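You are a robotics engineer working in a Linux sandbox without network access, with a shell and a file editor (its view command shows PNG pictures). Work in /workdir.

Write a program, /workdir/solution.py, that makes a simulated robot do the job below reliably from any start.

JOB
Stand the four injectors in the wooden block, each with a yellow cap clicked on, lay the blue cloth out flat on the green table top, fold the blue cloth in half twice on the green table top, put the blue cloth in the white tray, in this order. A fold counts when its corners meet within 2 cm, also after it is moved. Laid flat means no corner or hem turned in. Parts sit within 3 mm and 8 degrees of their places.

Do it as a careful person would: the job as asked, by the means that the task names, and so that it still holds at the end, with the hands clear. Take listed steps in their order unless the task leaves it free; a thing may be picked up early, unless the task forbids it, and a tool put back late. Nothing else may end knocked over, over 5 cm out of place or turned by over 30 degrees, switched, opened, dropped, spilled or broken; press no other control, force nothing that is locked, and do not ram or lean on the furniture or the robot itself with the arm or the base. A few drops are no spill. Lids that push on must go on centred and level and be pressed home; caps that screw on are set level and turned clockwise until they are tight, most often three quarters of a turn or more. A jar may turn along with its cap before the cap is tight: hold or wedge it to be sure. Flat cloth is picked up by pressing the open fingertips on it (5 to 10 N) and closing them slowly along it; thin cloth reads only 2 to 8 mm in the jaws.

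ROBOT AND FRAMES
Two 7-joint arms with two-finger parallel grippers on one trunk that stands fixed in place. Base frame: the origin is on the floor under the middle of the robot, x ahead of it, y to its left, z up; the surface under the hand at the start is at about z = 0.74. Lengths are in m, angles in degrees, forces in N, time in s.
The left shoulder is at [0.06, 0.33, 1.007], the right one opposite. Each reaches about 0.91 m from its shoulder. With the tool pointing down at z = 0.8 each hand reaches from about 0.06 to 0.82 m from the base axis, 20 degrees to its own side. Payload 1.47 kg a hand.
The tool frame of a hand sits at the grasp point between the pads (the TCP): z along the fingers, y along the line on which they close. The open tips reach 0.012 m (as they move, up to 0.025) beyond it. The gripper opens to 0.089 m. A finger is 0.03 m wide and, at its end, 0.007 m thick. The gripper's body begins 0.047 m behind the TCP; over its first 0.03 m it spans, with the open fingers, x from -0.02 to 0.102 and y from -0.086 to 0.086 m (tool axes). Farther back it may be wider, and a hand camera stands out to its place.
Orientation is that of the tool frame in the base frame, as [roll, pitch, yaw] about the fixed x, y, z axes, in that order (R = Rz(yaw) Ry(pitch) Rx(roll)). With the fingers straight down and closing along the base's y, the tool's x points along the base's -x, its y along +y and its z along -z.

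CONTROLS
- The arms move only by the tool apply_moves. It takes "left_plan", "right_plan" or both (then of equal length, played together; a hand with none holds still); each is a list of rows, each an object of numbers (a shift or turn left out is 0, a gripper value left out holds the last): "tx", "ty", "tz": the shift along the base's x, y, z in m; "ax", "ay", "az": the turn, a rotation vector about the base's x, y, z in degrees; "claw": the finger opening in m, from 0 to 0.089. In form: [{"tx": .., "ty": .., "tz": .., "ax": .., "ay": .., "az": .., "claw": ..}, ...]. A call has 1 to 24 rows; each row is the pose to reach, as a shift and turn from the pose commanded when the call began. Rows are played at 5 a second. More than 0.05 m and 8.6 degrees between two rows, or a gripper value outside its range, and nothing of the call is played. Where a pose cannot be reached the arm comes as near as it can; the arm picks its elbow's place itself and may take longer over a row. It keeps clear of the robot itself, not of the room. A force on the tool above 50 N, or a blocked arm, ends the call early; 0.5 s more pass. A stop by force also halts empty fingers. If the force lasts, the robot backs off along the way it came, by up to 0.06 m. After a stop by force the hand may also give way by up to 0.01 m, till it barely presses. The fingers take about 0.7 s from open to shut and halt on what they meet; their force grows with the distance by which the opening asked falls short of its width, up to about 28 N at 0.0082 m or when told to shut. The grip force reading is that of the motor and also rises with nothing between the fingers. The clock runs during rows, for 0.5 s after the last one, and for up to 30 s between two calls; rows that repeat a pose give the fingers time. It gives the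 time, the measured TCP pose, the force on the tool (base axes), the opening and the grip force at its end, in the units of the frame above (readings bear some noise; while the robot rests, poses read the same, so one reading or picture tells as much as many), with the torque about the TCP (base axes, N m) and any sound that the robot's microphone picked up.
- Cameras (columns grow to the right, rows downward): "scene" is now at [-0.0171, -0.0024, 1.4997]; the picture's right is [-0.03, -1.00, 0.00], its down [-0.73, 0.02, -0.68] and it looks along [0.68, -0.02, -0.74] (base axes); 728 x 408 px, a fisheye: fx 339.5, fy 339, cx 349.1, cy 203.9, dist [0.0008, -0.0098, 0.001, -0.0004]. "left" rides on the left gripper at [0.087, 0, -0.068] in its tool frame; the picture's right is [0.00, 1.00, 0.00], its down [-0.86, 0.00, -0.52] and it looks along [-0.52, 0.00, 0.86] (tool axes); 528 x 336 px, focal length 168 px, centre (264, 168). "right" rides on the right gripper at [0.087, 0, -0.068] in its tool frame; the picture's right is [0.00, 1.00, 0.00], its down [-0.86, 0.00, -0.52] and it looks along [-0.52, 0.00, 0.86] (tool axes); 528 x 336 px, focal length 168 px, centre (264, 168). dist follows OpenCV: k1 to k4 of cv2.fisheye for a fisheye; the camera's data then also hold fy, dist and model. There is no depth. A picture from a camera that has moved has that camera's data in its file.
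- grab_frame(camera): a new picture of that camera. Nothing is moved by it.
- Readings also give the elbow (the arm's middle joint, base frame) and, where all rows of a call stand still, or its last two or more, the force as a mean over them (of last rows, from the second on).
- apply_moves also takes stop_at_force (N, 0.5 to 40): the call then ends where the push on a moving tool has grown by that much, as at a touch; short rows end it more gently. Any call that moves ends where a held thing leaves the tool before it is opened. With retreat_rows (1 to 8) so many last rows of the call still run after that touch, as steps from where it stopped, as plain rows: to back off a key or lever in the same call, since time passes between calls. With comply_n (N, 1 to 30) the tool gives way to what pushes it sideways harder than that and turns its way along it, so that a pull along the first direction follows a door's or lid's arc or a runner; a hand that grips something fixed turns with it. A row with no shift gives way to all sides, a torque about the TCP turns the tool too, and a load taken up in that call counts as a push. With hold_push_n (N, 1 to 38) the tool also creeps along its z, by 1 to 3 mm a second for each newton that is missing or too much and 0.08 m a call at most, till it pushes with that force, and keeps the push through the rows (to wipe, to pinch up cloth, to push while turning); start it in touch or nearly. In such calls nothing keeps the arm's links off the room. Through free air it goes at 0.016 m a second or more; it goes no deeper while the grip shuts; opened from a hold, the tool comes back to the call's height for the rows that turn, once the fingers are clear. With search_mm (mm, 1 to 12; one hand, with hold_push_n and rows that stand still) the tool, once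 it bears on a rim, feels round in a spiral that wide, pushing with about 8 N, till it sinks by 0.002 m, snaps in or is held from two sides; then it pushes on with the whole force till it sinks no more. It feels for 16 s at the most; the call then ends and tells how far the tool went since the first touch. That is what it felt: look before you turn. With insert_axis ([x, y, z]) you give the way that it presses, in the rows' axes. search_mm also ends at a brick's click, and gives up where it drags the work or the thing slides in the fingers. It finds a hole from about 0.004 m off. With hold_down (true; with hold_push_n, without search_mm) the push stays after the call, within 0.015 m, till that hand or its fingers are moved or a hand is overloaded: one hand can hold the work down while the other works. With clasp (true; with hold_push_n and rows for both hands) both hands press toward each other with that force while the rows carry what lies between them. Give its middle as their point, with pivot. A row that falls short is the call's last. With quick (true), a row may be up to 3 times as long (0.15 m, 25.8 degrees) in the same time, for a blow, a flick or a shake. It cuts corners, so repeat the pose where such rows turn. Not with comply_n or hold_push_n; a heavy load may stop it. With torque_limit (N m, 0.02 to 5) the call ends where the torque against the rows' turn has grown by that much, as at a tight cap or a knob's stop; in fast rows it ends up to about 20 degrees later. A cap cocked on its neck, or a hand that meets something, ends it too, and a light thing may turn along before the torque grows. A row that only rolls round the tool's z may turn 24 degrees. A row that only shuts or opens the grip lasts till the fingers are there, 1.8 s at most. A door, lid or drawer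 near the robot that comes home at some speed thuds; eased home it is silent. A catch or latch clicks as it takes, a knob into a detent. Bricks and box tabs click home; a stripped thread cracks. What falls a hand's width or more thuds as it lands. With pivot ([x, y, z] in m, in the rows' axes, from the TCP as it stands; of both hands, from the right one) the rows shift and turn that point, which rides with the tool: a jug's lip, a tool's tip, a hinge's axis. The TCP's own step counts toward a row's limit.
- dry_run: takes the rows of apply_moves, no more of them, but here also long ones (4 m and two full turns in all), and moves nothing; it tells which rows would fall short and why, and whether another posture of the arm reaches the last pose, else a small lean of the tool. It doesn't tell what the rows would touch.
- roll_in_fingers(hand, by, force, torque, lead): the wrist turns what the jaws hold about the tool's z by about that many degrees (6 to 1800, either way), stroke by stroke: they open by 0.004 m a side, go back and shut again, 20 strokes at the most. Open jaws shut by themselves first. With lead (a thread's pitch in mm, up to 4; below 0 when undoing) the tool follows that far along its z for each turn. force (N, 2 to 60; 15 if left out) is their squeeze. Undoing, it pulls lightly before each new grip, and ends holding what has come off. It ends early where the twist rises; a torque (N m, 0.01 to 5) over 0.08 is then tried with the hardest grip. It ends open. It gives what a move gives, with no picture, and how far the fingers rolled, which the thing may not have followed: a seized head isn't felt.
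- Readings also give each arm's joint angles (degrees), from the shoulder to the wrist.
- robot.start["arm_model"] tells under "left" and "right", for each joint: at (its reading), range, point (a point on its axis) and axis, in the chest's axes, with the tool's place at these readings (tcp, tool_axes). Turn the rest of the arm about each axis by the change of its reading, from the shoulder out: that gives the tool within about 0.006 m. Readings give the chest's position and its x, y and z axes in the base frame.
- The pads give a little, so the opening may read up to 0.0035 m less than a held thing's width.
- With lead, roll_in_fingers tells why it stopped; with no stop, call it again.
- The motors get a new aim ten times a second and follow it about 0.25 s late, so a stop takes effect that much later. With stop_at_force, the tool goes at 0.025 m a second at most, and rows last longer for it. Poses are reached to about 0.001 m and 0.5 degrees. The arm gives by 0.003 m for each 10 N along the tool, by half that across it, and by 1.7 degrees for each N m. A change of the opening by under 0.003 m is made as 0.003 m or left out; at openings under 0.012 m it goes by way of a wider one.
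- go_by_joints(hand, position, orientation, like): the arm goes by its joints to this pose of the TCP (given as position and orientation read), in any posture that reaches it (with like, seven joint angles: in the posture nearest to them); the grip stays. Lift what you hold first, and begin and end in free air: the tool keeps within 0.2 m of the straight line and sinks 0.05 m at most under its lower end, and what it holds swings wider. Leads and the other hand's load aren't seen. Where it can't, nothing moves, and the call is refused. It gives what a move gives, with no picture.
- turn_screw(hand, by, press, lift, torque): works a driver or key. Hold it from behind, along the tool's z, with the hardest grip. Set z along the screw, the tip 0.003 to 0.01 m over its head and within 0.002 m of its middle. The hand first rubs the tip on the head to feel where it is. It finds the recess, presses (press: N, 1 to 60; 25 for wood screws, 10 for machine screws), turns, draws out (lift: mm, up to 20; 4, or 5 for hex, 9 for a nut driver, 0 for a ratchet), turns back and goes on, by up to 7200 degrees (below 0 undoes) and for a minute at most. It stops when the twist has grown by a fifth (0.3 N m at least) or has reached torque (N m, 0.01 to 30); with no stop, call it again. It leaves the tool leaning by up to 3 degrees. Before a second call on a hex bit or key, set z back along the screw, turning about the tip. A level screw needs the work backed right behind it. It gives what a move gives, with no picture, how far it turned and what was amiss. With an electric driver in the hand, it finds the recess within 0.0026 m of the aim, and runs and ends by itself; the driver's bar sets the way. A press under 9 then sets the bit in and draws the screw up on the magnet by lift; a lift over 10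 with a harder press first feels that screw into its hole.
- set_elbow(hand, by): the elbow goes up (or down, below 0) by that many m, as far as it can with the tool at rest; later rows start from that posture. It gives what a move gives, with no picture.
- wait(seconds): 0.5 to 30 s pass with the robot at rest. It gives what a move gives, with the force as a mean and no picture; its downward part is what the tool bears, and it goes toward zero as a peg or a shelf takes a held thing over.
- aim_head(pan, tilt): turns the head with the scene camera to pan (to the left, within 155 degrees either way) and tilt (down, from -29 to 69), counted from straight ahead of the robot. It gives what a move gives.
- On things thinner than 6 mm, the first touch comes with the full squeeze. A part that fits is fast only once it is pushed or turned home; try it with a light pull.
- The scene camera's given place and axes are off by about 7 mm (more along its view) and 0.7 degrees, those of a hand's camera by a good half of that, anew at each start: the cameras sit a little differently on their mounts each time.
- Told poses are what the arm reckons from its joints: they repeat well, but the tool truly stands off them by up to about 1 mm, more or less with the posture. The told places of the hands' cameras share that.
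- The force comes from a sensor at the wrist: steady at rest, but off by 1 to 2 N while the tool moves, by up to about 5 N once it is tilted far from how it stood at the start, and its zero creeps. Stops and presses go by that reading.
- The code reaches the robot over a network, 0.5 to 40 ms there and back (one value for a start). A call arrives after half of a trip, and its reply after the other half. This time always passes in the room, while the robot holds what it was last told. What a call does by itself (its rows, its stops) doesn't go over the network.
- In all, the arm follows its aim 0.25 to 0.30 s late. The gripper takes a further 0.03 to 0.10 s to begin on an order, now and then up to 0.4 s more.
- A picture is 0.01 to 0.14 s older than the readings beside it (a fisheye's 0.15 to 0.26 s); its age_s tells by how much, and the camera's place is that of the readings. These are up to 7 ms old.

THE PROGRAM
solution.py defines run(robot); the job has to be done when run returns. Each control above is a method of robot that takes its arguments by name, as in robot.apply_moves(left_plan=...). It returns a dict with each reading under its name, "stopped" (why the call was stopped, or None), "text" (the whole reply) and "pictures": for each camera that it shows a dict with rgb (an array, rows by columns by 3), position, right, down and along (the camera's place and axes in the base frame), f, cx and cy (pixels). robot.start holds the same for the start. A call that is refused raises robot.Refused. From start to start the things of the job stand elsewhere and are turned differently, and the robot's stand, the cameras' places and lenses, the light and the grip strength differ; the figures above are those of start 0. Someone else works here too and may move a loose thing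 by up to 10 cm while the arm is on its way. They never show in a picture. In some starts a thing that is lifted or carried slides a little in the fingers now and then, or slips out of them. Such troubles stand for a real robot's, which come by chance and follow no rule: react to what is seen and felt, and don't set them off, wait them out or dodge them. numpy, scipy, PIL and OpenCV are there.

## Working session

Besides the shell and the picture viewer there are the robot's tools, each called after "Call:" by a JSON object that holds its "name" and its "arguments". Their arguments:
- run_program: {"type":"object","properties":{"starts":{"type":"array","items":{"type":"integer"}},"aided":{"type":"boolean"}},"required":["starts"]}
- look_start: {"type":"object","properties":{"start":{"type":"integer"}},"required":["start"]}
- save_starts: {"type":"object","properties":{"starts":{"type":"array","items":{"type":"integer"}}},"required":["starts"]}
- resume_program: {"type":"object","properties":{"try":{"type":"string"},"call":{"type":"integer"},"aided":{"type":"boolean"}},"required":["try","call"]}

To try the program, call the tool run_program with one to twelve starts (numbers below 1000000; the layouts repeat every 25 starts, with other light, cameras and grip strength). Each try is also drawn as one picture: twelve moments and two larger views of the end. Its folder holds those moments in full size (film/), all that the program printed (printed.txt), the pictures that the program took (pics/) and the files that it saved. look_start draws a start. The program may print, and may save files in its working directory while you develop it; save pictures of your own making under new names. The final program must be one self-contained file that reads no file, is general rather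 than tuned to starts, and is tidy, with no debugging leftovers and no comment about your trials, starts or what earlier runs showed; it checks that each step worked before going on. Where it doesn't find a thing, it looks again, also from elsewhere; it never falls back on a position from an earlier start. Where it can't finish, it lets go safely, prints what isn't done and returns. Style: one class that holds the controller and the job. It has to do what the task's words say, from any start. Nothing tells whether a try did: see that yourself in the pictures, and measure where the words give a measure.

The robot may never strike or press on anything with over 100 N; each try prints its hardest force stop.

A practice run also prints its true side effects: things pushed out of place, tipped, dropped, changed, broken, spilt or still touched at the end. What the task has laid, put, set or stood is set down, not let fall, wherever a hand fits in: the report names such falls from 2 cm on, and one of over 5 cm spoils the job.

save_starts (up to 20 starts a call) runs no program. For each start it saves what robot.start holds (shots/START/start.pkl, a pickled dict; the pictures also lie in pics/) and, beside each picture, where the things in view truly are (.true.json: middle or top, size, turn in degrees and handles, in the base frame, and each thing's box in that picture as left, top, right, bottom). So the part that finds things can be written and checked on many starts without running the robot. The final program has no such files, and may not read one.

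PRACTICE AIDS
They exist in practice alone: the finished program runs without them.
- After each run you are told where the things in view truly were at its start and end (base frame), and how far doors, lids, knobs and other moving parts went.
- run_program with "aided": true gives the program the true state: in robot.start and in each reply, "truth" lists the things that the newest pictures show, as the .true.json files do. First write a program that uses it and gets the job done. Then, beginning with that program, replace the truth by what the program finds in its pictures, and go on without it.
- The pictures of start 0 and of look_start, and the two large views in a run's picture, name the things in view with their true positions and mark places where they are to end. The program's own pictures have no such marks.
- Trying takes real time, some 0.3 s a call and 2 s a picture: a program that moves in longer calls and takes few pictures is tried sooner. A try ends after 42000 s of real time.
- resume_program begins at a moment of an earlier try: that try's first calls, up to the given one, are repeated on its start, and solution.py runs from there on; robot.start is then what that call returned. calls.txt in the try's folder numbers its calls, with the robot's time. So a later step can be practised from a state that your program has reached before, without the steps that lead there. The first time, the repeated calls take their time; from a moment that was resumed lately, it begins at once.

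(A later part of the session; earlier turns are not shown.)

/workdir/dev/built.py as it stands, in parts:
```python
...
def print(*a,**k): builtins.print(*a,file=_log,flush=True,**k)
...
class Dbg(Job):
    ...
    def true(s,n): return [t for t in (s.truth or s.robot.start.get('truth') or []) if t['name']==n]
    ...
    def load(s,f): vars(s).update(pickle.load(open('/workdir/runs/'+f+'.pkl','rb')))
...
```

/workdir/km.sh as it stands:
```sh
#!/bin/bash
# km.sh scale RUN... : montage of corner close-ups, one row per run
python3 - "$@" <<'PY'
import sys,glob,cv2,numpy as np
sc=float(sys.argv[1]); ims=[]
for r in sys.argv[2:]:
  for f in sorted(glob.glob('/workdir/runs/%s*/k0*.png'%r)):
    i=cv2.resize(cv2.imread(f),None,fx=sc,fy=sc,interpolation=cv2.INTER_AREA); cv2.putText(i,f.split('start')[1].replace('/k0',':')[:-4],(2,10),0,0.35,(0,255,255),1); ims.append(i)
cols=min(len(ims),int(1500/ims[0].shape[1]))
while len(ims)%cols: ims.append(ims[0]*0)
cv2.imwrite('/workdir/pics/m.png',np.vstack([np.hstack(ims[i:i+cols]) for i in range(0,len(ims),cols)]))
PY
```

```bash
cd /workdir && cat dev/dbg.py dev/ecommon.py; cat f3.sh cl.sh cm.sh
```

```text
import time, pickle, builtins, os
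np.set_printoptions(precision=4,suppress=True,linewidth=200,legacy='1.25')
_log=open('log.txt','w')
def print(*a,**k): builtins.print(*a,file=_log,flush=True,**k)
START=int(os.getcwd().split('start')[-1]) if 'start' in os.getcwd() else 0
DEBUG=1
class Dbg(Job):
    truth=None; n=0; limit=900; dumps=0
    def call(s,name,**k):
        s.n+=1
        if s.n>s.limit: raise RuntimeError('call limit')
        o=Job.call(s,name,**k)
        if o.get('truth'):
            s.truth=o['truth']
            for t in s.truth: s.seen[t['name'],tuple(t.get('centre',()))]=t
        if o.get('stopped') and not k.get('stop_at_force'): print('  #%d STOP'%s.n,name,o['stopped'])
        for line in o['text'].split('\n'):
            if line.strip() and line!='taken' and not line.startswith(('stopped in','left_','right_','clock','chest','head pan','left joints','right joints','truth','stops so far','hardest press')): print('  #%d TEXT'%s.n,line[:300])
        return o
    def follow(s,paths,**k):
        ok=Job.follow(s,paths,**k)
        if not ok and not s.state.get('stopped') and max(np.linalg.norm(s.position(h)-(p[-1][0] if isinstance(p[-1],tuple) else p[-1])) for h,p in paths.items())>0.012:
            for h in paths: print('  #%d SHORT'%s.n,h,paths[h][-1][0],s.position(h),s.joints(h))
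        return ok
    def true(s,n): return [t for t in (s.truth or s.robot.start.get('truth') or []) if t['name']==n]
    def survey(s):
        Job.survey(s); sc=s.scene; b=sc.boxes['board'].top
        T=[t for t in s.seen.values()] if s.truth else []
        I=lambda v:'(%s)'%','.join('%d'%round(x) for x in v)
        out=[]
        for t in sc.things:
            if t.seat[0]=='loose':
                e=''
                c=[x for x in T if t.kind in x['name'] and 'board' not in x['name']]
                if c:
                    x=min(c,key=lambda x:np.linalg.norm(t.place-x['centre'])); d=np.linalg.norm(t.place-x['centre'])
                    if 0.03>d>0.0045: e+='!err%d'%(d*1000)
                    if abs(np.degrees(np.arccos(np.clip(t.axis[2],-1,1)))-x['tilt'])>12 and d<0.03: e+='!tilt%d'%x['tilt']
                out.append(t.kind[0]+I((t.place-b)*1000)+('^' if t.axis[2]>.9 else 'v' if t.axis[2]<-.9 else '%d'%bearing(t.axis))+e)
        print('#%d S%d blk%s%.0f'%(s.n,len(sc.views),I((sc.boxes['block'].top-b)[:2]*1000),sc.boxes['block'].yaw),''.join(t.kind[0]+t.seat[0][0]+str(t.seat[1]) for t in sc.things if t.seat[0]!='loose'),*out)
        if s.dumps<getattr(s,'maxdumps',0) or len(sc.things)!=8 and s.dumps<3:
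            s.dumps+=1; pickle.dump(dict(pics=[v.picture for v in sc.views],mount=s.mounts['left'],gain=s.gains['left'],truth=T,boxes=sc.boxes,edges=sc.edges,area=sc.area,heaps=sc.heaps,things=sc.things),open('survey%d.pkl'%s.n,'wb'))
        s.seen={}; s.save()
    def save(s):
        sc=Record(**{k:v for k,v in vars(s.scene).items() if k!='views'})
        pickle.dump(dict({k:v for k,v in vars(s).items() if k not in ('robot','state','scene','seen','truth','n','limit','cloth')},scene=sc),open('st%d.pkl'%s.n,'wb'))
    def load(s,f): vars(s).update(pickle.load(open('/workdir/runs/'+f+'.pkl','rb')))
    def take(s,p):
        A=lambda m:'(%d,%d,%d)'%tuple(Rotation.from_matrix(m@DOWN).as_euler('ZYX',degrees=True).round()); I=lambda v:'(%s)'%','.join('%d'%round(x*1000) for x in v); b=s.scene.boxes['board'].top
        print('  #%d TAKE'%s.n,p.thing.kind[0]+I(p.thing.place-b),'c%.1f'%p.cost,A(p.axes),'->',A(p.axes_there),I(p.goal.place-b),'E'*p.hold.endwise,I([p.hold.along,p.hold.local[0],p.hold.opening]))
        return Job.take(s,p)
    seen={}
    def pic(s,c): return s.call('grab_frame',camera=c)['pictures'][c]
    def see_cloth(s,*a,**k):
        c=Job.see_cloth(s,*a,**k); t=s.true('blue cloth'); I=lambda v:'(%s)'%','.join('%d'%round(x*1000) for x in v)
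        print('#%d %.0fs CLOTH %.3f'%(s.n,s.state['clock'],c.share),*([t[0]['lies_open'],t[0]['top_z']]+[I(k-s.spot) for k in t[0]['own_corners']] if t else []))
        g=level_grid(s.spot,(0.25,0.3),0.002); im=from_above(c.views[-1],g)[0].clip(0,255).astype(np.uint8).copy(); P=lambda p:tuple(int(x) for x in ((np.array(p)-g[0,0])[1::-1]/0.002).round())
        for k,a in sharp_tips(c): cv2.circle(im,P(k),2,(255,255,0) if a<120 else (0,0,0),1)
        for k in (t[0]['own_corners'] if t else []): cv2.circle(im,P(k),1,(255,0,0),-1)
        cv2.imwrite('c%04d.png'%s.n,im[::-1,::-1,::-1]); s.outline=c.outline; s.save()
        return c
    def cl(s,tag='',cam='scene'):
        s.pic(cam)
        for c in s.true('blue cloth'):
            print('#%d %.0f %s'%(s.n,s.state['clock'],tag),*['(%s)'%','.join('%d'%round(x*1000) for x in k-s.spot) for k in c['own_corners']],'w',s.width('left'),s.width('right'))
            return np.array(c['own_corners'])
def spread(k): return max(np.linalg.norm(a-b) for a in k for b in k)
def polar(j,tag,out,hand='right'):
    j.pic(hand); K=np.array(j.true('blue cloth')[0]['own_corners']); R=K-K.mean(0)
    print('#%d %s S%.0f lat'%(j.n,tag,spread(K)*1000),*(R@np.cross(UP,out)*1000).round().astype(int),'rad',*(R@out*1000).round().astype(int),'z',*((K[:,2]-.74)*1000).round().astype(int),'at',*((K.mean(0)-j.spot)[:2]*1000).round().astype(int)); return K
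def closeup(j,tip,out,hand='right',name=None):
    v=j.watch(hand,at(tip,tip[2]+0.12),tip+lattice((-.04,.04),(-.04,.04),[0]),attitude(bearing(-out),-15))
    g=tip+(level_grid(np.zeros(3),0.06,0.0005))@spin([0,0,np.radians(bearing(-out))]).T-out*0.02
    im=from_above(v,g)[0]; cv2.imwrite('k%04d.png'%j.n,np.clip(im*(130/np.percentile(im,70)),0,255).astype(np.uint8)[::-1,::-1,::-1])
#!/bin/bash
# corners in layer order (bottom first) at each stage
python3 - "$@" <<'PY'
import sys,re,glob,numpy as np
for d in sorted(glob.glob('/workdir/runs/'+sys.argv[1]+'*')):
    L=[l.rstrip() for l in open(d+'/log.txt')]; order=range(4); turn=0;n=0; out=d.split('start')[-1]
    for i,l in enumerate(L):
        K=np.array([[int(x) for x in k] for k in re.findall(r'\((-?\d+),(-?\d+),(-?\d+)\)',l)]); nx=L[i+1] if i+1<len(L) else ''; w=l.split()
        if l.startswith('  fold2'): n+=1; out+=' F2 '+w[1][0]+' '+' '.join(w[2:5])
        if l.startswith('  retake'): out+='\n     R '+' '.join(w[1:4])+' w'+w[5]
        if l.startswith('tray'): out+=' '+l
        if l.startswith('mis2'): out+=' m%d'%(float(w[1])*1000)
        if n and ('STOP' in l or 'other arm' in l or 'SHORT' in l): out+=' !'+w[0]+('LOST' if 'left the tool' in l else 'meet' if 'other arm' in l else 'SHORT' if 'SHORT' in l else l[-110:-80])
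        if 'Error' in l or 'Trouble' in l: out+=' '+l[:80]
        if ' pinch ' in l and n: out+=' '+','.join(h[0]+str(round(float(x)*1e4)) for h,x in re.findall(r"'(left|right)': \(.*?, -?\d+, ([\d.]+)\)",l))
        if len(K)!=4: continue
        S='S%.0f'%max(np.linalg.norm(a-b) for a in K for b in K)
        if nx.startswith('  flat'): order=[np.argmax(K[:,:2]@v) for v in ((-1,1),(1,1),(1,-1),(-1,-1))]; n=0
        elif nx.startswith('mis1'): K=K[order]; out+=' F1 %s m%d %d,%d %d,%d'%(w[0],float(nx.split()[1])*1000,*(K[0]-K[1])[:2],*(K[3]-K[2])[:2])
        elif w[2] in('shut','side'): out+=' '+w[2]+' '+S
        elif w[2] in('fold','end'):
            K=K[order]; R=(K-K.mean(0))[:,:2]; out+=' | '+w[0]+' '+' '.join('%d,%d'%tuple(r[:2]) for r in R)+' z%d '%np.ptp(K[:,2])+S
    print(out)
PY
#!/bin/bash
# condensed cloth log
python3 - "$@" <<'PY'
import sys,re,glob
for d in sorted(glob.glob('/workdir/runs/'+sys.argv[1]+'*')):
    print('==',d.split('/')[-1]); lo,hi=(int(x) for x in (sys.argv[2:4] or (0,99999))); n=0; taut=[]
    for l in open(d+'/log.txt'):
        l=re.sub(r'array|np.float64','',l.rstrip()); l=re.sub(r' +',' ',l).replace('[ ','[').replace(' ]',']')
        l=re.sub(r'(\.\d{4})\d+',r'\1',l).replace('; the commanded pose is now the measured one','').replace('apply_moves stopped in ','').replace('the held thing left the tool','LOST')
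        if l.startswith(('cal',' File',' ^',' ~')) or l.endswith('can: row 1') or l.startswith(' elbow') or '^^' in l or 'stops so far' in l: continue
        m=re.search(r'#(\d+)',l); n=int(m[1]) if m else n
        if l.startswith(' taut'): w=l.split(); taut.append('%d:%.1f'%(float(w[1])*1000,float(w[2]))); continue
        if taut and lo<=n<=hi: print(' taut',*(taut if len(taut)<5 else [taut[0],'..']+taut[-3:]))
        taut=[]
        if ' pinch ' in l: l=re.sub(r"[{}'():]|, 0\.\d+\]",'',l).replace('left','L').replace('right','R')
        if lo<=n<=hi: print(l[:170])
PY
#!/bin/bash
# montage of cloth pictures: cm.sh RUN scale starts...
python3 - "$@" <<'PY'
import sys,glob,cv2,numpy as np
run,sc=sys.argv[1],float(sys.argv[2]); rows=[]
for s in sys.argv[3:]:
    s,_,r=s.partition(':'); lo,hi=(int(x) for x in (r.split('-') if r else (0,9999)))
    ims=[]
    for f in sorted(glob.glob('/workdir/runs/%s_start%s/c0*.png'%(run,s))):
        n=int(f[-8:-4])
        if lo<=n<=hi:
            i=cv2.resize(cv2.imread(f)[10:235,15:-15],None,fx=sc,fy=sc,interpolation=cv2.INTER_AREA); cv2.putText(i,'%s:%d'%(s,n),(2,10),0,0.35,(0,255,255),1); ims.append(i)
    rows+=ims
cols=int(1500/rows[0].shape[1])
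while len(rows)%cols: rows.append(rows[0]*0)
cv2.imwrite('/workdir/pics/m.png',np.vstack([np.hstack(rows[i:i+cols]) for i in range(0,len(rows),cols)]))
PY
```

```bash
cd /workdir && cat dev/old15z.txt; cat dev/e29.py; cat q.txt; ls runs | tail -8; ./cl.sh 052; ls runs/052*/pics | head -40; cat pw.sh
```

```text
    # ------------------------------------------------------------------ folding the cloth

    @staticmethod
    def end_holds(end, turn, lean):
        """The yaw and pitch of the hands, leaning apart, on the left (1) or right (-1) end of the doubled cloth."""
        near, far = HANDS[::end]
        return {near: (turn + end * 41 + 180, -lean), far: (turn - end * 53, max(30 - lean, 12))}

    def end_poses(self, middle, end, turn, lean, bow=0, half=0.057):
        """The poses of the hands on the corners of an end that points in a direction, their fingers bowed toward it."""
        poses = {}
        for hand, hold in self.end_holds(end, turn, lean).items():
            axes = spin(heading(turn - 90) * np.radians(bow)) @ attitude(*hold)
            poses[hand] = (middle + heading(turn + 90) * SIDE[hand] * half - TIP * axes[:, 2], axes)
        return poses

    def effort(self, poses):
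        """How hard it is for the two arms to take these poses, and to keep clear of each other."""
        postures = {hand: self.posture(hand, *pose) for hand, pose in poses.items()}
        if any(joints is None for joints in postures.values()):
            return 10.0
        return max(0.8, (0.185 - self.arm_gap(postures)) / 0.035, *(strain(joints) + (not within_reach(joints)) for joints in postures.values()))

    def easiest_end(self, middle, turn):
        """The effort to take up the doubled cloth by an end, which end (1 for the left one), and the left hand's lean."""
        return min((self.effort(self.end_poses(middle + heading(turn + 90 * end) * 0.135, end, turn + 90 * end, lean)) + abs(lean - 14) / 100 - 0.1 * end, end, lean)
                   for end, lean in product((1, -1), range(-6, 35, 5)))

    def first_fold(self, cloth):
        """Lift the cloth by the middles of two sides, and draw it on doubled over the table's edge, with the crease ahead."""
        brink = self.spot[0] - inside_by(self.scene.edges, self.spot)

        def cost(end):
            comb = {hand: self.leaning(hand, at([brink - 0.03, end[1] + SIDE[hand] * 0.137], end[2] + 0.1), trailing(-90, -22), TIP) for hand in HANDS}
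            return self.easiest_end(end - [0.06, 0, 0], 0)[0] + 0.5 * self.effort(comb) + apart(end, self.spot)

        end = min(self.spot + lattice((0, 0.03, 0.06, 0.09), np.arange(-0.18, 0.05, 0.02), [0]), key=cost)
        if DEBUG: print('  fold1', end - self.spot, '%.2f' % cost(end))
        left, right = (edge_of(cloth, 1) + edge_of(cloth, -1)) / 2
        along = unit(right - left)
        self.facing, headings = dict.fromkeys(HANDS, 0), dict.fromkeys(HANDS, -90)
        if not self.pinch({"left": (left + along * 0.018, bearing(along)), "right": (right - along * 0.018, bearing(along))}):
            return False
        half = apart(*map(self.tips, HANDS)) / 2
        self.lift(HANDS, UP * 0.08)
        path = [(brink - end[0] - 0.03, 0.19), (brink - end[0] - 0.03, 0.1), (-0.1, 0.065), (-0.04, 0.025), (0, 0.011)]
        if not self.carry({hand: [end + [x, SIDE[hand] * half, z] for x, z in path] for hand in HANDS}, headings, 0.025, -22):
            return False
        self.let_go(*HANDS, opening=0.022)
        return True

    def second_fold(self, cloth):
        """Let the doubled cloth hang from one end, lay out its lower half, and bring the held end back on to the free one."""
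        far, near = edge_of(cloth, 1), edge_of(cloth, -1)
        turn = bearing(far[0] + near[0] - far[1] - near[1]) - 90
        cost, end, lean = self.easiest_end(at(cloth.middle, self.scene.table), turn)
        turn += 90 * end
        tips = (near[0], far[0]) if end > 0 else (far[1], near[1])
        if DEBUG: print('  fold2', end, lean, '%.2f' % cost)
        holds = self.end_holds(end, turn, lean)
        spots = {hand: (tip - heading(turn + SIDE[hand] * 45) * self.v["depth"], holds[hand][0], holds[hand][1:]) for hand, tip in zip(HANDS, tips)}
        if not self.pinch(spots, self.v["opening"], self.v["force"], 1, 0.015):
            return None
        left, right = map(self.tips, HANDS)
        middle, half = (left + right) / 2, apart(left, right) / 2
        goal = self.spot + [0, -0.02, 0]

        def lead(stops):
            poses = [min((self.end_poses(stop, end, *hold, bow, half) for bow in range(0, 40, 6)), key=self.effort) for stop, *hold in stops]
            return self.follow({hand: [pose[hand] for pose in poses] for hand in HANDS}, step=0.025) and self.has_cloth(*HANDS)

        self.cl("pinched")
        lead([(middle - heading(turn) * 0.02 + UP * 0.04, turn, lean), (at(middle, goal[2] + 0.24), turn * 0.6, lean), (goal + [0.09, 0, 0.315], 0, 14)])
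        self.cl("hang")
        for path in self.v["path"]:
            lead([(goal + [x, 0, z], 0, 14) for x, z in path])
            self.cl("lay")
        self.let_go(*HANDS, opening=self.v["wide"])
        self.cl("free")
        return True

    def put_in_tray(self, cloth, way):
        """Take the folded cloth by its four corners, draw it over the tray's rim and lay it in."""
        tray, table = self.scene.boxes["tray"], self.scene.table
        tip = max(cloth.corners, key=lambda corner: corner @ heading(way))
        way = bearing(tip - cloth.middle)
        self.facing["left"] = 0
        self.pinch({"left": (tip - heading(way) * self.v["depth4"], way)}, self.v["opening4"], self.v["force"], 1, 0.02)
        self.cl("four")
        middle, along = at(tray.top, table), heading(tray.yaw + 90)
        stops = [(at(tip, table + 0.02), way), (middle + tray.turn @ [-0.03, -0.24, 0.04], 35), (middle + tray.turn @ [0.015, -0.15, 0.05], 60),
                 (middle + tray.turn @ [0.02, 0.03, 0.05], tray.yaw + 90), (middle + tray.turn @ [-0.025, 0.075, 0.03], tray.yaw + 110), (middle + tray.turn @ [-0.032, 0.075, 0.012], tray.yaw + 112)]
        for group in (stops[:3], stops[3:4], stops[4:]):
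            self.follow({"left": [self.leaning("left", point, attitude(yaw), TIP) for point, yaw in group]}, step=0.022)
            self.cl("drag")
        self.let_go("left", opening=self.v["wide"])
V=dict(depth=0.028,opening=0.058,force=8,wide=0.036,depth4=0.026,opening4=0.07,path=[[(0,0.26),(-0.189,0.135)],[(-0.125,0.135)],[(-0.04,0.055),(0,0.009)]],stage=0,stop=9)
def run(robot):
    j=Dbg(robot); j.load('041_start126/st176'); j.scene.views=[]
    N=int(os.getcwd().split('/')[-1].split('_')[0]); v=eval(open('/workdir/q.txt').read()).get(N,{}); print(v); j.v=v=dict(V,**v)
    def cl(tag):
        K=Dbg.cl(j,tag); j.pic('left'); print('     tips',*[((j.tips(h)-j.spot)*1000).round().astype(int) for h in HANDS],'S%.0f'%(spread(K)*1000) if K is not None else '')
    j.cl=cl; j.save=lambda:0
    try:
        if v['stage']<1: j.first_fold(j.see_cloth()); j.release()
        if v['stage']<2: j.second_fold(j.see_cloth()); j.release()
        if v['stop']<2: return
        c=j.see_cloth(); j.park('right'); j.put_in_tray(c,45)
        t=j.scene.boxes['tray']; c=j.see_cloth('left',t.top,(0,),0.25,False); o=(c.outline-t.top)@t.turn; print('tray',*(np.r_[o.min(0)[:2],o.max(0)[:2]]*1000).round().astype(int))
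        polar(j,'end',heading(t.yaw+112),'left')
    except Exception:
        import traceback; print(traceback.format_exc())
{}
051_start157
051_start158
051_start159
051_start161
051_start163
051_start164
052_start126
053_start126
== 052_start126
{}
#6 333s CLOTH 1.037 0.99 0.751 (158,-159,6) (-158,-154,2) (-151,159,11) (161,156,1)
 fold1 [0. -0.12 0.] 1.33
 #12 pinch L [0.005, 0.139, -91, 0.0024, R [-0. , -0.137, -91, 0.0027
#25 392s CLOTH 0.530 0.51 0.754 (-141,-279,1) (-140,-276,5) (-136,36,14) (-141,38,6)
 fold2 1 4 0.81
 #31 pinch L [-0.117, 0.016, 311, 0.0057, R [-0.008, 0.012, 37, 0.0033
#32 414 pinched (-143,-262,1) (-141,-258,5) (-141,35,29) (-136,33,26) w 0.0057 0.0033
 tips [-117 16 9] [-8 12 13] S298
#35 419 hang (93,72,30) (58,74,62) (109,56,337) (106,52,333) w 0.0036 0.0033
 tips [90 34 315] [90 -73 315] S308
#38 423 lay (21,84,4) (-56,91,1) (-167,56,152) (-170,52,149) w 0.0036 0.0033
 tips [-189 34 136] [-189 -75 135] S242
#41 425 lay (20,84,3) (-58,92,1) (-103,56,152) (-107,52,149) w 0.0036 0.0033
 tips [-126 35 134] [-125 -75 135] S196
#44 428 lay (23,91,3) (-61,91,1) (23,56,27) (19,52,24) w 0.0036 0.0033
 tips [0 34 10] [0 -74 11] S95
#48 432 free (34,82,4) (-56,90,1) (24,59,11) (26,55,7) w 0.0357 0.036
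 tips [9 42 103] [8 -85 102] S90
#58 452s CLOTH 0.307 0.29 0.774 (34,82,4) (-56,90,1) (24,59,11) (26,55,7)
 #64 pinch L [0.015, 0.061, 38, 0.0036
#65 471 four (33,77,16) (-57,91,1) (21,65,30) (18,63,21) w 0.0036 0.0885
 tips [15 61 7] [-110 -401 322] S92
#68 475 drag (275,197,59) (141,188,1) (267,183,73) (266,180,63) w 0.0036 0.0885
 tips [266 176 50] [-110 -401 322] S146
#71 478 drag (267,379,58) (196,207,18) (268,364,72) (268,360,63) w 0.0036 0.0885
 tips [269 356 50] [-110 -400 322] S190
#74 480 drag (208,421,21) (216,207,7) (215,408,34) (216,405,25) w 0.0036 0.0885
 tips [218 400 12] [-110 -400 322] S215
#80 489s CLOTH 0.307 0.28 0.808 (192,420,26) (216,207,7) (217,416,24) (216,411,17)
tray -98 -154 102 102
#81 end S215 lat -4 54 -26 -23 rad 59 -147 46 42 z 26 7 24 17 at 211 363
191_right.json
191_right.png
194_right.json
194_right.png
197_right.json
197_right.png
216_right.json
216_right.png
219_right.json
219_right.png
227_scene.json
227_scene.png
228_left.json
228_left.png
230_scene.json
230_scene.png
231_left.json
231_left.png
233_scene.json
233_scene.png
234_left.json
234_left.png
236_scene.json
236_scene.png
237_left.json
237_left.png
239_scene.json
239_scene.png
240_left.json
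240_left.png
243_scene.json
243_scene.png
244_left.json
244_left.png
250_right.json
250_right.png
253_right.json
253_right.png
261_scene.json
261_scene.png
#!/bin/bash
# pw.sh RUN camera scale lo hi : pictures of one camera
python3 - "$@" <<'PY'
exec(open('/workdir/dev/off.py').read())
d=glob.glob('/workdir/runs/'+sys.argv[1]+'*')[0]; ims=[]
for cam in sys.argv[2].split(','):
  cam,_,r=cam.partition('=')
  fs=sorted(glob.glob(d+'/pics/*_%s.png'%cam),key=lambda f:int(f.split('/')[-1].split('_')[0]))
  for f in eval('fs[%s]'%(r or ':')):
    i=cv2.imread(f)[...,::-1]; i=i[60:300,104:424] if i.shape[0]==336 else i[100:340,220:540]
    i=np.clip(i*(130/np.percentile(i,70)),0,255).astype(np.uint8).copy(); cv2.putText(i,f.split('/')[-1][:-4],(2,12),0,0.4,(255,255,0),1); ims.append(i)
sc=float(sys.argv[3]); tile(ims,min(len(ims),int(1500/320/sc)),sc)
PY
```

```bash
cd /workdir && ./pw.sh 052 scene=0:6,left=0:6,right=4:6 1.1; python3 -c "import mujoco" ; nproc; python3 - <<'E'
import json,glob
f=sorted(glob.glob('/workdir/shots/*/pics/*scene.true.json'))[0]
for t in json.load(open(f)):
    if isinstance(t,dict) and ('cloth' in t.get('name','') or 'tray' in t.get('name','')): print(t)
E
```

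```text
2
```

View /workdir/pics/m.png

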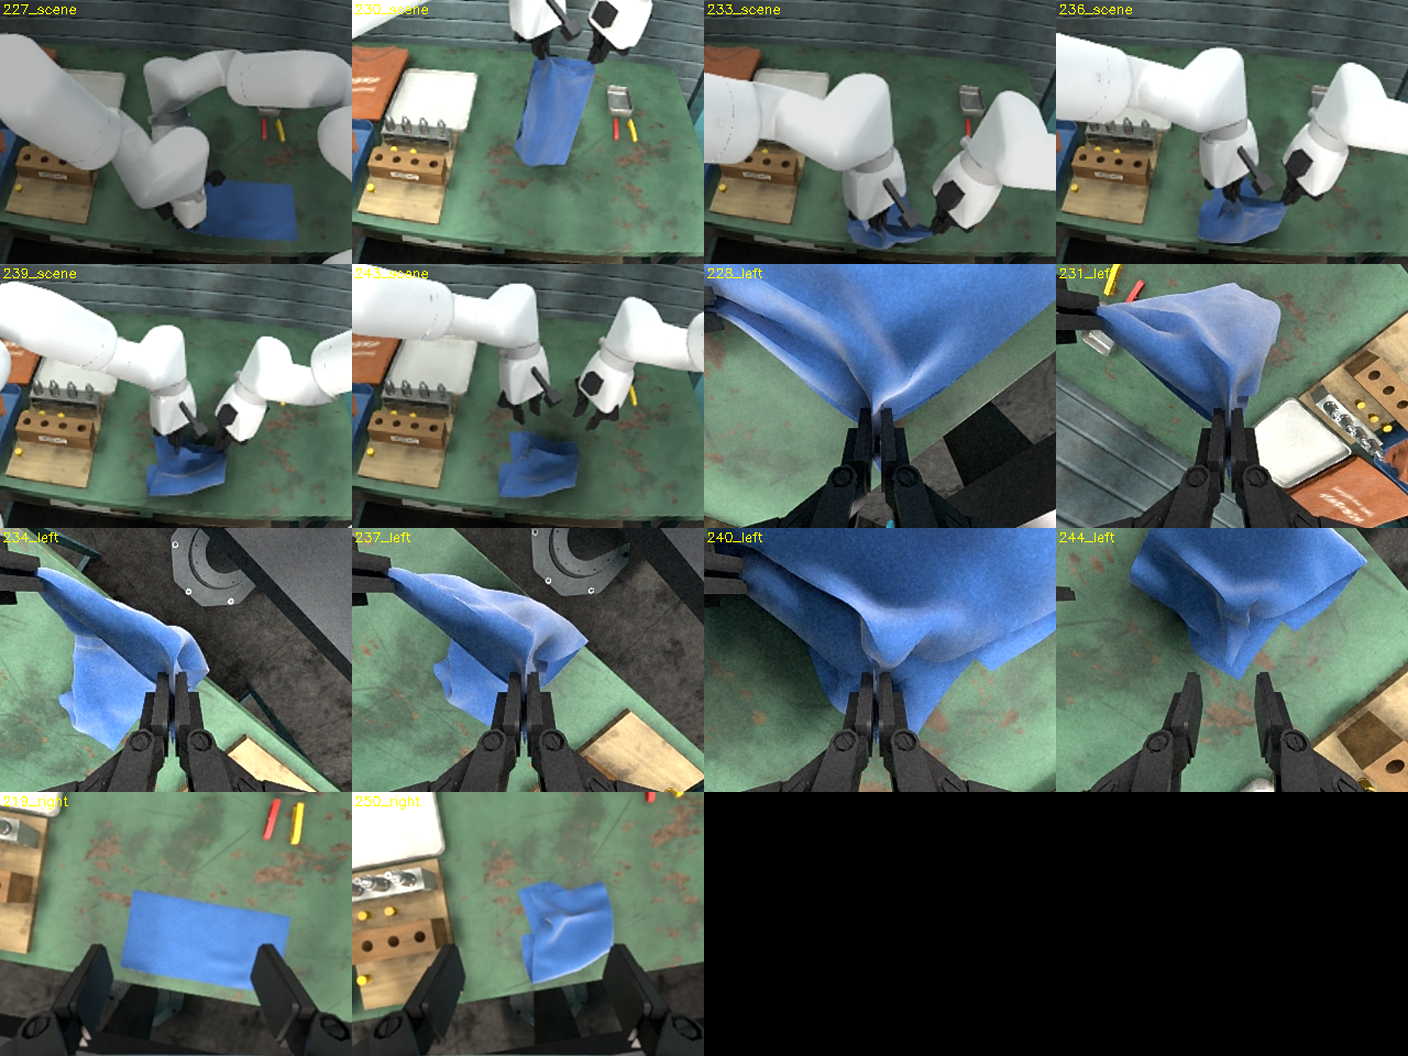

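```bash
cd /workdir && python3 -c "
import mujoco; print(mujoco.__version__)" 2>&1; which gcc g++ cc clang; python3 -c "import numba" 2>&1 | tail -1; free -g | head -2; python3 --version
```

```text
3.10.0
ModuleNotFoundError: No module named 'numba'
               total        used        free      shared  buff/cache   available
Mem:               3           0           3           0           0           3
Python 3.13.15which: no gcc in (/usr/local/sbin:/usr/local/bin:/usr/sbin:/usr/bin:/sbin:/bin)
which: no g++ in (/usr/local/sbin:/usr/local/bin:/usr/sbin:/usr/bin:/sbin:/bin)
which: no cc in (/usr/local/sbin:/usr/local/bin:/usr/sbin:/usr/bin:/sbin:/bin)
which: no clang in (/usr/local/sbin:/usr/local/bin:/usr/sbin:/usr/bin:/sbin:/bin)
```

```bash
cd /workdir && ./f3.sh 051; ./km.sh 1.0 051
```

```text
150     if s.n>s.limit: raise RuntimeError('call limit') RuntimeError: call limit
151 F1 #409 m4 -2,-3 0,-1 F2 r 18 -24 0.05 r59,l43 m6 | #439 2,15 3,-11 -2,-2 -3,-2 z5 S26
     R 0 0 0 w0.0032 shut S25 side S26 tray -79 -91 99 89 | #454 -3,9 7,-6 -1,-2 -2,-1 z6 S20
152 F1 #241 m6 0,-1 0,2 F2 r 18 -12 0.05 r44,l39 m15 | #271 -5,20 -4,2 5,-15 4,-8 z2 S38
     R 12 0 0 w0.0032 shut S38 side S36 tray -88 -85 84 84 | #286 -4,14 -5,0 4,-11 4,-4 z5 S28
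153 F1 #227 m4 2,0 1,2 F2 r 18 -24 0.05 r43,l43 m6 | #256 1,10 -1,-1 -1,-4 1,-3 z10 S17
     R 0 0 0 w0.0 shut S17 side S17 tray -202 -409 -112 -236 | #274 0,10 -1,-1 -1,-4 1,-3 z10 S17
154 F1 #228 m5 1,-1 0,1 F2 r 11 -12 -0.05 r43,l71 m10 | #257 1,12 0,1 0,-8 -1,-5 z5 S20
     R 24 6 0 w0.002 shut S20 side S28 tray -86 -95 80 81 | #272 -2,-8 -2,-15 3,8 1,14 z7 S30
156 F1 #247 m4 1,-2 0,3 F2 r 18 -24 0.05 r53,l123 F1 #294 m8 0,-2 0,1 F2 r 18 -24 0.05 r35,l48 m12 | #322 -1,18 -4,-15 0,1 5,-3 z8 S34
     R 0 0 0 w0.002 shut S33 side S33 tray -111 -93 78 102 | #336 -5,13 -2,-19 1,3 6,3 z8 S33
157 F1 #277 m6 -1,-4 1,-1 F2 r 18 -12 0 r40,l40 m7 | #307 0,16 4,-11 -2,-4 -2,-1 z3 S27
     R 20 0 0 w0.0024 shut S28 side S27 tray -79 -86 87 85 | #324 0,11 3,-9 -1,-4 -2,2 z5 S21
158 F1 #240 m6 2,-3 -1,0 F2 r 11 -12 -0.05 r44,l48 m7 | #268 -1,9 -2,0 3,-4 0,-3 z12 S18
     R 24 0 0 w0.002 shut S18 side S43 tray -99 -92 75 84 | #282 0,-3 1,-11 10,-13 -11,27 z13 S47
159 F1 #305 m12 -3,-6 -2,-6 F2 r 18 -24 0.05 r40,l48 m22 | #333 -2,19 13,-23 -3,1 -8,1 z0 S46
     R 16 0 0 w0.0029 shut S46 side S47 tray -82 -82 93 101 | #348 -3,13 14,-25 -3,6 -8,5 z1 S43
161 F1 #223 m5 1,-1 1,5 F2 r 11 -24 0 r44,l48 m4 | #254 2,9 1,-4 -3,-2 0,-1 z7 S14
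     R 20 20 0 w0.0024 shut S14 side S35 tray -108 -100 74 93 | #270 -5,3 0,-11 -2,-12 7,20 z6 S33
163 F1 #843 m16 -1,28 1,-4 F2 r 11 -24 0 r35,l73 m34 | #874 4,-1 23,2 -12,-2 -15,1 z3 S38
     R 36 0 0 w0.0033 shut S37 side S36 tray -79 -68 99 96 | #890 6,0 21,8 -14,-2 -13,-6 z3 S37
164 F1 #293 m7 1,1 1,0 F2 r 18 -24 0 r64,l43 m7 | #322 4,8 2,-1 -3,-3 -3,-2 z8 S15
     R 16 0 0 w0.0032 shut S16 side S14 tray -93 -87 83 94 | #337 2,3 2,0 -3,-1 -2,-1 z9 S11
```

View /workdir/pics/m.png

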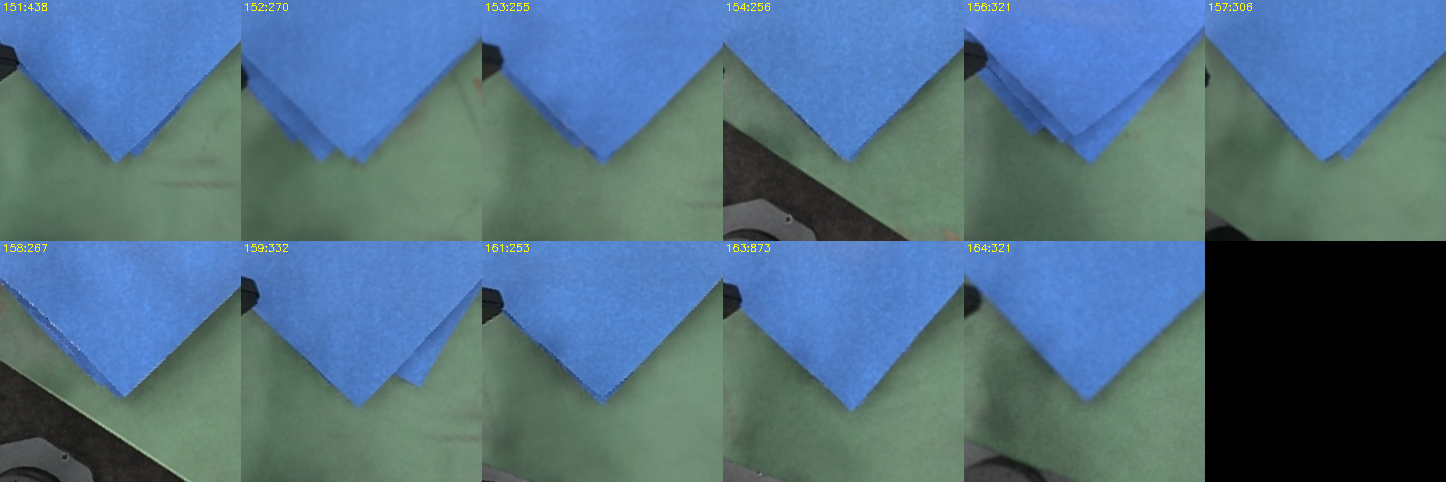

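```bash
cd /workdir && python3 - <<'E'
import re,glob,numpy as np
for d in sorted(glob.glob('runs/04[4-9]*')+glob.glob('runs/05[01]*')):
    try: L=[l.rstrip() for l in open(d+'/log.txt')]
    except: continue
    order=None
    for i,l in enumerate(L):
        K=np.array([[int(x) for x in k] for k in re.findall(r'\((-?\d+),(-?\d+),(-?\d+)\)',l)]); nx=L[i+1] if i+1<len(L) else ''; w=l.split()
        if l.startswith('  fold2'): f=w[1:4]
        if len(K)!=4: continue
        if nx.startswith('  flat'): order=[np.argmax(K[:,:2]@v) for v in ((-1,1),(1,1),(1,-1),(-1,-1))]
        if order and w[2]=='hang2': K=K[order]; print(d[5:],f,[int(o) for o in order],'z',K[:,2],'x',K[:,0]-K[3,0],'y',K[:,1]-K[3,1],end=' ')
        if order and w[2]=='fold': K=K[order]; print('-> y',K[:,1]-K[3,1])
E
head -c 1500 runs/051_start157/calls.txt; sed -n '280,290p' runs/051_start157/calls.txt | cut -c1-300
```

```text
051_start151 ['right', '18', '-24'] [1, 2, 3, 0] z [9 1 6 9] x [21 24  6  0] y [28 13 -1  0] -> y [17 -9  0  0]
051_start152 ['right', '18', '-12'] [3, 0, 1, 2] z [14  6  1 10] x [-2 -6  7  0] y [18  6 -9  0] -> y [29 11 -7  0]
051_start153 ['right', '18', '-24'] [2, 3, 0, 1] z [ 9  4  4 13] x [11  7  5  0] y [22 13 11  0] -> y [14  2 -1  0]
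051_start154 ['right', '11', '-12'] [3, 0, 1, 2] z [9 5 2 9] x [8 4 4 0] y [18  6  0  0] -> y [17  6 -3  0]
051_start156 ['right', '18', '-24'] [2, 3, 0, 1] z [11  1 11 17] x [ 8 11  1  0] y [31 21  5  0] -> y [ 22 -12   5   0]
051_start157 ['right', '18', '-12'] [3, 0, 1, 2] z [12  3  3  8] x [11 18  4  0] y [14 19 -1  0] -> y [ 17 -10  -3   0]
051_start158 ['right', '11', '-12'] [3, 0, 1, 2] z [ 7  3  3 10] x [ 8  3 11  0] y [27 16 13  0] -> y [13  3 -1  0]
051_start159 ['right', '18', '-24'] [3, 0, 1, 2] z [8 1 5 7] x [11 42  5  0] y [21 17  2  0] -> y [ 18 -25   0   0]
051_start161 ['right', '11', '-24'] [2, 3, 0, 1] z [7 1 2 9] x [ 9 10  6  0] y [20 17 16  0] -> y [11 -3 -1  0]
051_start163 ['right', '11', '-24'] [3, 0, 1, 2] z [ 1 14  3  7] x [31 44  9  0] y [28 24 -7  0] -> y [-2  1 -3  0]
051_start164 ['right', '18', '-24'] [1, 2, 3, 0] z [ 9  6  5 10] x [13 11  4  0] y [26 26 13  0] -> y [11  1 -1  0]
1 3.3 s go_by_joints
2 4.1 s apply_moves
3 8.3 s go_by_joints
4 9.1 s apply_moves
5 10.1 s wait
6 10.1 s grab_frame
7 11.2 s wait
8 11.2 s grab_frame
9 14.2 s apply_moves
10 18.0 s apply_moves
11 19.0 s wait
12 19.1 s grab_frame
13 21.9 s apply_moves
14 22.9 s wait
15 22.9 s grab_frame
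16 25.7 s apply_moves
17 26.7 s wait
18 26.7 s grab_frame
19 30.1 s apply_moves
20 31.2 s wait
21 31.2 s grab_frame
22 34.0 s apply_moves
23 35.0 s wait
24 35.0 s grab_frame
25 38.0 s apply_moves
26 39.0 s wait
27 39.1 s grab_frame
28 44.9 s apply_moves
29 49.9 s apply_moves
30 50.9 s wait
31 50.9 s grab_frame
32 53.7 s apply_moves
33 54.7 s wait
34 54.8 s grab_frame
35 57.5 s apply_moves
36 58.6 s wait
37 58.6 s grab_frame
38 62.4 s apply_moves
39 63.4 s wait
40 63.5 s grab_frame
41 66.2 s apply_moves
42 67.2 s wait
43 67.3 s grab_frame
44 70.3 s apply_moves
45 71.3 s wait
46 71.3 s grab_frame
47 75.7 s apply_moves
48 76.8 s wait
49 76.8 s grab_frame
50 80.4 s apply_moves
51 81.4 s wait
52 81.5 s grab_frame
53 84.9 s apply_moves
54 86.2 s set_elbow
55 89.5 s apply_moves
56 90.7 s set_elbow
57 91.7 s wait
58 91.7 s grab_frame
59 94.4 s apply_moves
60 95.4 s wait
61 95.4 s grab_frame
62 98.1 s apply_moves
63 99.1 s wait
64 99.1 s grab_frame
65 101.8 s apply_moves
66 102.8 s wait
67 102.8 s grab_frame
68 105.9 s apply_moves
69 107.0 s wait
70 107.0 s grab_frame
71 109.6 s apply_moves
72 110.7 s wait
73 110.7 s grab_frame
74 114.6 s apply_moves
75 116.4 s apply_moves
76 117.6 s apply_moves
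77 131.280 646.2 s apply_moves
281 648.6 s apply_moves
282 649.8 s apply_moves
283 653.5 s apply_moves
284 654.9 s apply_moves
285 656.3 s apply_moves
286 659.6 s apply_moves
287 660.5 s set_elbow
288 661.9 s apply_moves
289 661.9 s grab_frame
290 665.7 s apply_moves
```

```bash
cd /workdir && cat dev/e30.py dev/ed.py dev/off.py; ls runs/051_start157/*.pkl runs/051_start151/*.pkl | tr '\n' ' '; ./cl.sh 051_start157 270 330
```

```text
FROM={126:('041',176),152:('051',241),157:('051',277),151:('051',409)}
def run(robot):
    j=Dbg(robot); j.load('%s_start%d/st%d'%(FROM[START][0],START,FROM[START][1])); j.scene.views=[]; j.save=lambda:0
    N=int(os.getcwd().split('/')[-1].split('_')[0]); v=eval(open('/workdir/q.txt').read()).get(N,{}); print(v); j.v=v=dict(dict(force=8,opening=0.068,lean0=2,lean=18,up=0.004,z=0.012,op2=0.06),**v)
    try:
        cloth=j.see_cloth(); K=np.array(j.true('blue cloth')[0]['own_corners']); o=np.argsort(-K[:,1]); order=sorted(o[:2],key=lambda i:-K[i,2])+sorted(o[2:],key=lambda i:K[i,2])
        I=lambda v:'(%s)'%','.join('%d'%round(x*1000) for x in v)
        def cl(tag,cam='left'):
            j.pic(cam); K=np.array(j.true('blue cloth')[0]['own_corners'])[order]; R=(K-at(K.mean(0),.74))@spin([0,0,np.radians(j.tn)])
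            print('>',j.n,tag,'S%.0f'%(spread(K)*1000),*map(I,R),j.width('left'),j.width('right'))
        j.tn=0; cl('start','right')
        corners, ends = edge_of(cloth, -1), edge_of(cloth, 1)
        across = unit(2 * (corners[0] - corners[1]) + ends[0] - ends[1])
        along, slope = np.cross(across, UP), ends.mean(axis=0) - corners.mean(axis=0)
        loose = corners.mean(axis=0) + across * (slope @ across / 3)
        closed = loose + along * (slope @ along); far,near,lean='right','left',v['lean']
        j.pinch({far:(closed-along*0.02,bearing(along),[v['lean0']])},v['opening'],v['force'],1,0.02); cl('far','scene'); j.pic('right')
        mid=at((loose+closed)/2,0.74); half=apart(loose,closed)/2-0.02
        P=j.crease_poses(far,lean,mid+UP*v['up'],bearing(along),half)
        j.follow({far:[P[far]]},step=0.01); cl('tilt','scene'); j.pic('right')
        p,a=P[near]; p=p+UP*(v['z']-v['up'])
        j.travel(near,(p+[-0.01,0.04,0.08],a),v['op2']); j.follow({near:[p+UP*0.05,p]},step=0.02); cl('over')
        j.call('apply_moves',left_plan=[{'claw':float(w)} for w in [*np.arange(v['op2']-0.007,0.0125,-0.007),0,0,0]]); cl('shut')
        turn,x,y=-12,0,0.03
        path = [(-0.23, 0.146), (-0.23, 0.133), (-0.13, 0.101), (-0.085, 0.071), (-0.04, 0.027), (-0.005, 0.012), (0, 0.009)]
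        stops=[mid + UP * 0.15] + [j.spot + [x, y, height] + heading(turn + 90) * ahead for ahead, height in path]
        poses = [j.crease_poses(far, lean, stop, turn, half) for stop in stops]
        for q in poses: q[near]=(q[near][0]+UP*(v['z']-v['up']),q[near][1])
        j.follow({hand: [pose[hand] for pose in poses[:3]] for hand in HANDS}, step=0.025); j.tn=turn; cl('hang')
        j.follow({hand: [pose[hand] for pose in poses[3:]] for hand in HANDS}, step=0.025)
        j.let_go(*HANDS, opening=0.022); cl('end')
    except Exception:
        import traceback; print(traceback.format_exc())
def sub(f,a,b,n=1):
    f='/workdir/dev/'+f if not f.startswith('/') else f
    s=open(f).read(); assert a in s,(f,a); open(f,'w').write(s.replace(a,b) if n==0 else s.replace(a,b,n))
def cut(f,a,b,new):
    f='/workdir/dev/'+f
    s=open(f).read(); i=s.index(a); k=s.index(b,i+1) if b else len(s); open(f,'w').write(s[:i]+new+s[k:])
import pickle,time,sys,glob,json
DEBUG=1
exec(''.join(open(p).read() for p in sorted(glob.glob('/workdir/dev/[0-9][0-9]_*.py'))))
np.set_printoptions(precision=3,suppress=True,linewidth=200)
class R: start=pickle.load(open('/workdir/shots/0/start.pkl','rb'))
def synth(bx,by,things,blk=(-8,0),tray=(0.26,-0.06),basket=0):
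    j=Job(R); sc=j.scene; b=np.array([bx,by,0.752])
    sc.boxes={'block':make_box(b+[blk[0]/1000,blk[1]/1000,0.05],0,SIZES['block']),'rack':make_box(b+[0.09,0,0.048],0,SIZES['rack']),'tray':make_box(b+[*tray,0.01],0,SIZES['tray']),'basket':make_box(b+[-0.01,0.272+basket,0.033],0,SIZES['basket'])}
    j.place_board(); sc.edges=np.array([[-1,0,-(bx-0.16)],[0,-1,-(by-0.785)]]); sc.views=[]
    for k,p,a in things:
        sc.things.append(make_thing({'i':'injector','c':'cap'}[k],b+np.array(p)/1000,UP if a=='^' else -UP if a=='v' else heading(a)))
    return j
A=lambda m:'(%d,%d,%d)'%tuple(Rotation.from_matrix(m@DOWN).as_euler('ZYX',degrees=True).round())
def show(p):
    print(None if p is None else ('c%.1f'%p.cost,A(p.axes),A(p.axes_there),p.goal.place,p.goal.axis,vars(p.hold)))
def pic(run,n):
    f=glob.glob('/workdir/runs/%s/pics/%03d_*.json'%(run,n))[0]; p=json.load(open(f)); p['rgb']=cv2.imread(f[:-4]+'png')[...,::-1]; return p
def nums(run,cam='left'): return sorted(int(f.split('/')[-1].split('_')[0]) for f in glob.glob('/workdir/runs/%s/pics/*_%s.png'%(run,cam)))
def state(run,n):
    j=Job(R); vars(j).update(pickle.load(open('/workdir/runs/%s/st%d.pkl'%(run,n),'rb'))); j.scene.views=[]; return j
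def tile(ims,cols,sc=1,name='/workdir/pics/m.png'):
    ims=[np.clip(i if i.ndim==3 else np.dstack([i]*3),0,255).astype(np.uint8) for i in ims]
    ims=[cv2.resize(i,None,fx=sc,fy=sc,interpolation=cv2.INTER_CUBIC if sc>1 else cv2.INTER_AREA) for i in ims]
    H=max(i.shape[0] for i in ims);W=max(i.shape[1] for i in ims)
    ims=[np.pad(i,((0,H-i.shape[0]),(0,W-i.shape[1]),(0,0))) for i in ims]
    while len(ims)%cols: ims.append(ims[0]*0)
    cv2.imwrite(name,np.vstack([np.hstack(ims[i:i+cols]) for i in range(0,len(ims),cols)])[...,::-1])
runs/051_start151/st108.pkl runs/051_start151/st124.pkl runs/051_start151/st140.pkl runs/051_start151/st156.pkl runs/051_start151/st172.pkl runs/051_start151/st197.pkl runs/051_start151/st212.pkl runs/051_start151/st226.pkl runs/051_start151/st240.pkl runs/051_start151/st257.pkl runs/051_start151/st272.pkl runs/051_start151/st286.pkl runs/051_start151/st301.pkl runs/051_start151/st315.pkl runs/051_start151/st331.pkl runs/051_start151/st345.pkl runs/051_start151/st360.pkl runs/051_start151/st374.pkl runs/051_start151/st388.pkl runs/051_start151/st409.pkl runs/051_start151/st434.pkl runs/051_start151/st453.pkl runs/051_start151/st73.pkl runs/051_start151/st87.pkl runs/051_start157/st103.pkl runs/051_start157/st119.pkl runs/051_start157/st135.pkl runs/051_start157/st151.pkl runs/051_start157/st167.pkl runs/051_start157/st183.pkl runs/051_start157/st214.pkl runs/051_start157/st229.pkl runs/051_start157/st243.pkl runs/051_start157/st257.pkl runs/051_start157/st277.pkl runs/051_start157/st303.pkl runs/051_start157/st323.pkl runs/051_start157/st73.pkl runs/051_start157/st87.pkl == 051_start157
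#277 633s CLOTH 0.532 0.52 0.747 (-101,135,3) (-102,-183,1) (-101,-184,2) (-102,131,4)
mis1 0.0069
 fold2 right 18 -12 0 0.03 1.00
 #284 pinch R [0.03 , -0.024, 0, 0.004, L [-0.078, -0.023, 180, 0.004
#289 662 hang2 (-115,-173,3) (-129,-193,3) (-133,-192,8) (-122,-178,12) w 0.004 0.004
#303 696s CLOTH 0.271 0.26 0.757 (-100,-84,1) (-107,-77,3) (-107,-74,4) (-105,-57,1)
mis2 0.007 -85 -134 79 33
#307 701 fold (-100,-84,1) (-107,-77,3) (-107,-74,4) (-105,-57,1) w 0.0889 0.0889
 retake 20 0 0 0.9333 0.0024 [0.2 0.8 0.5]
#313 716 shut (-101,-98,1) (-107,-91,3) (-108,-89,4) (-107,-71,1) w 0.0024 0.0889
#315 720 side (119,12,1) (117,21,4) (118,25,5) (124,39,1) w 0.0024 0.0889
#323 735s CLOTH 0.283 0.27 0.76 (211,207,5) (206,212,8) (205,219,10) (207,228,5)
tray -79 -86 87 85
#324 735 end (211,207,5) (206,212,8) (205,219,10) (207,228,5) w 0.0889 0.0889
DONE 324 735.1 1130.7091
```

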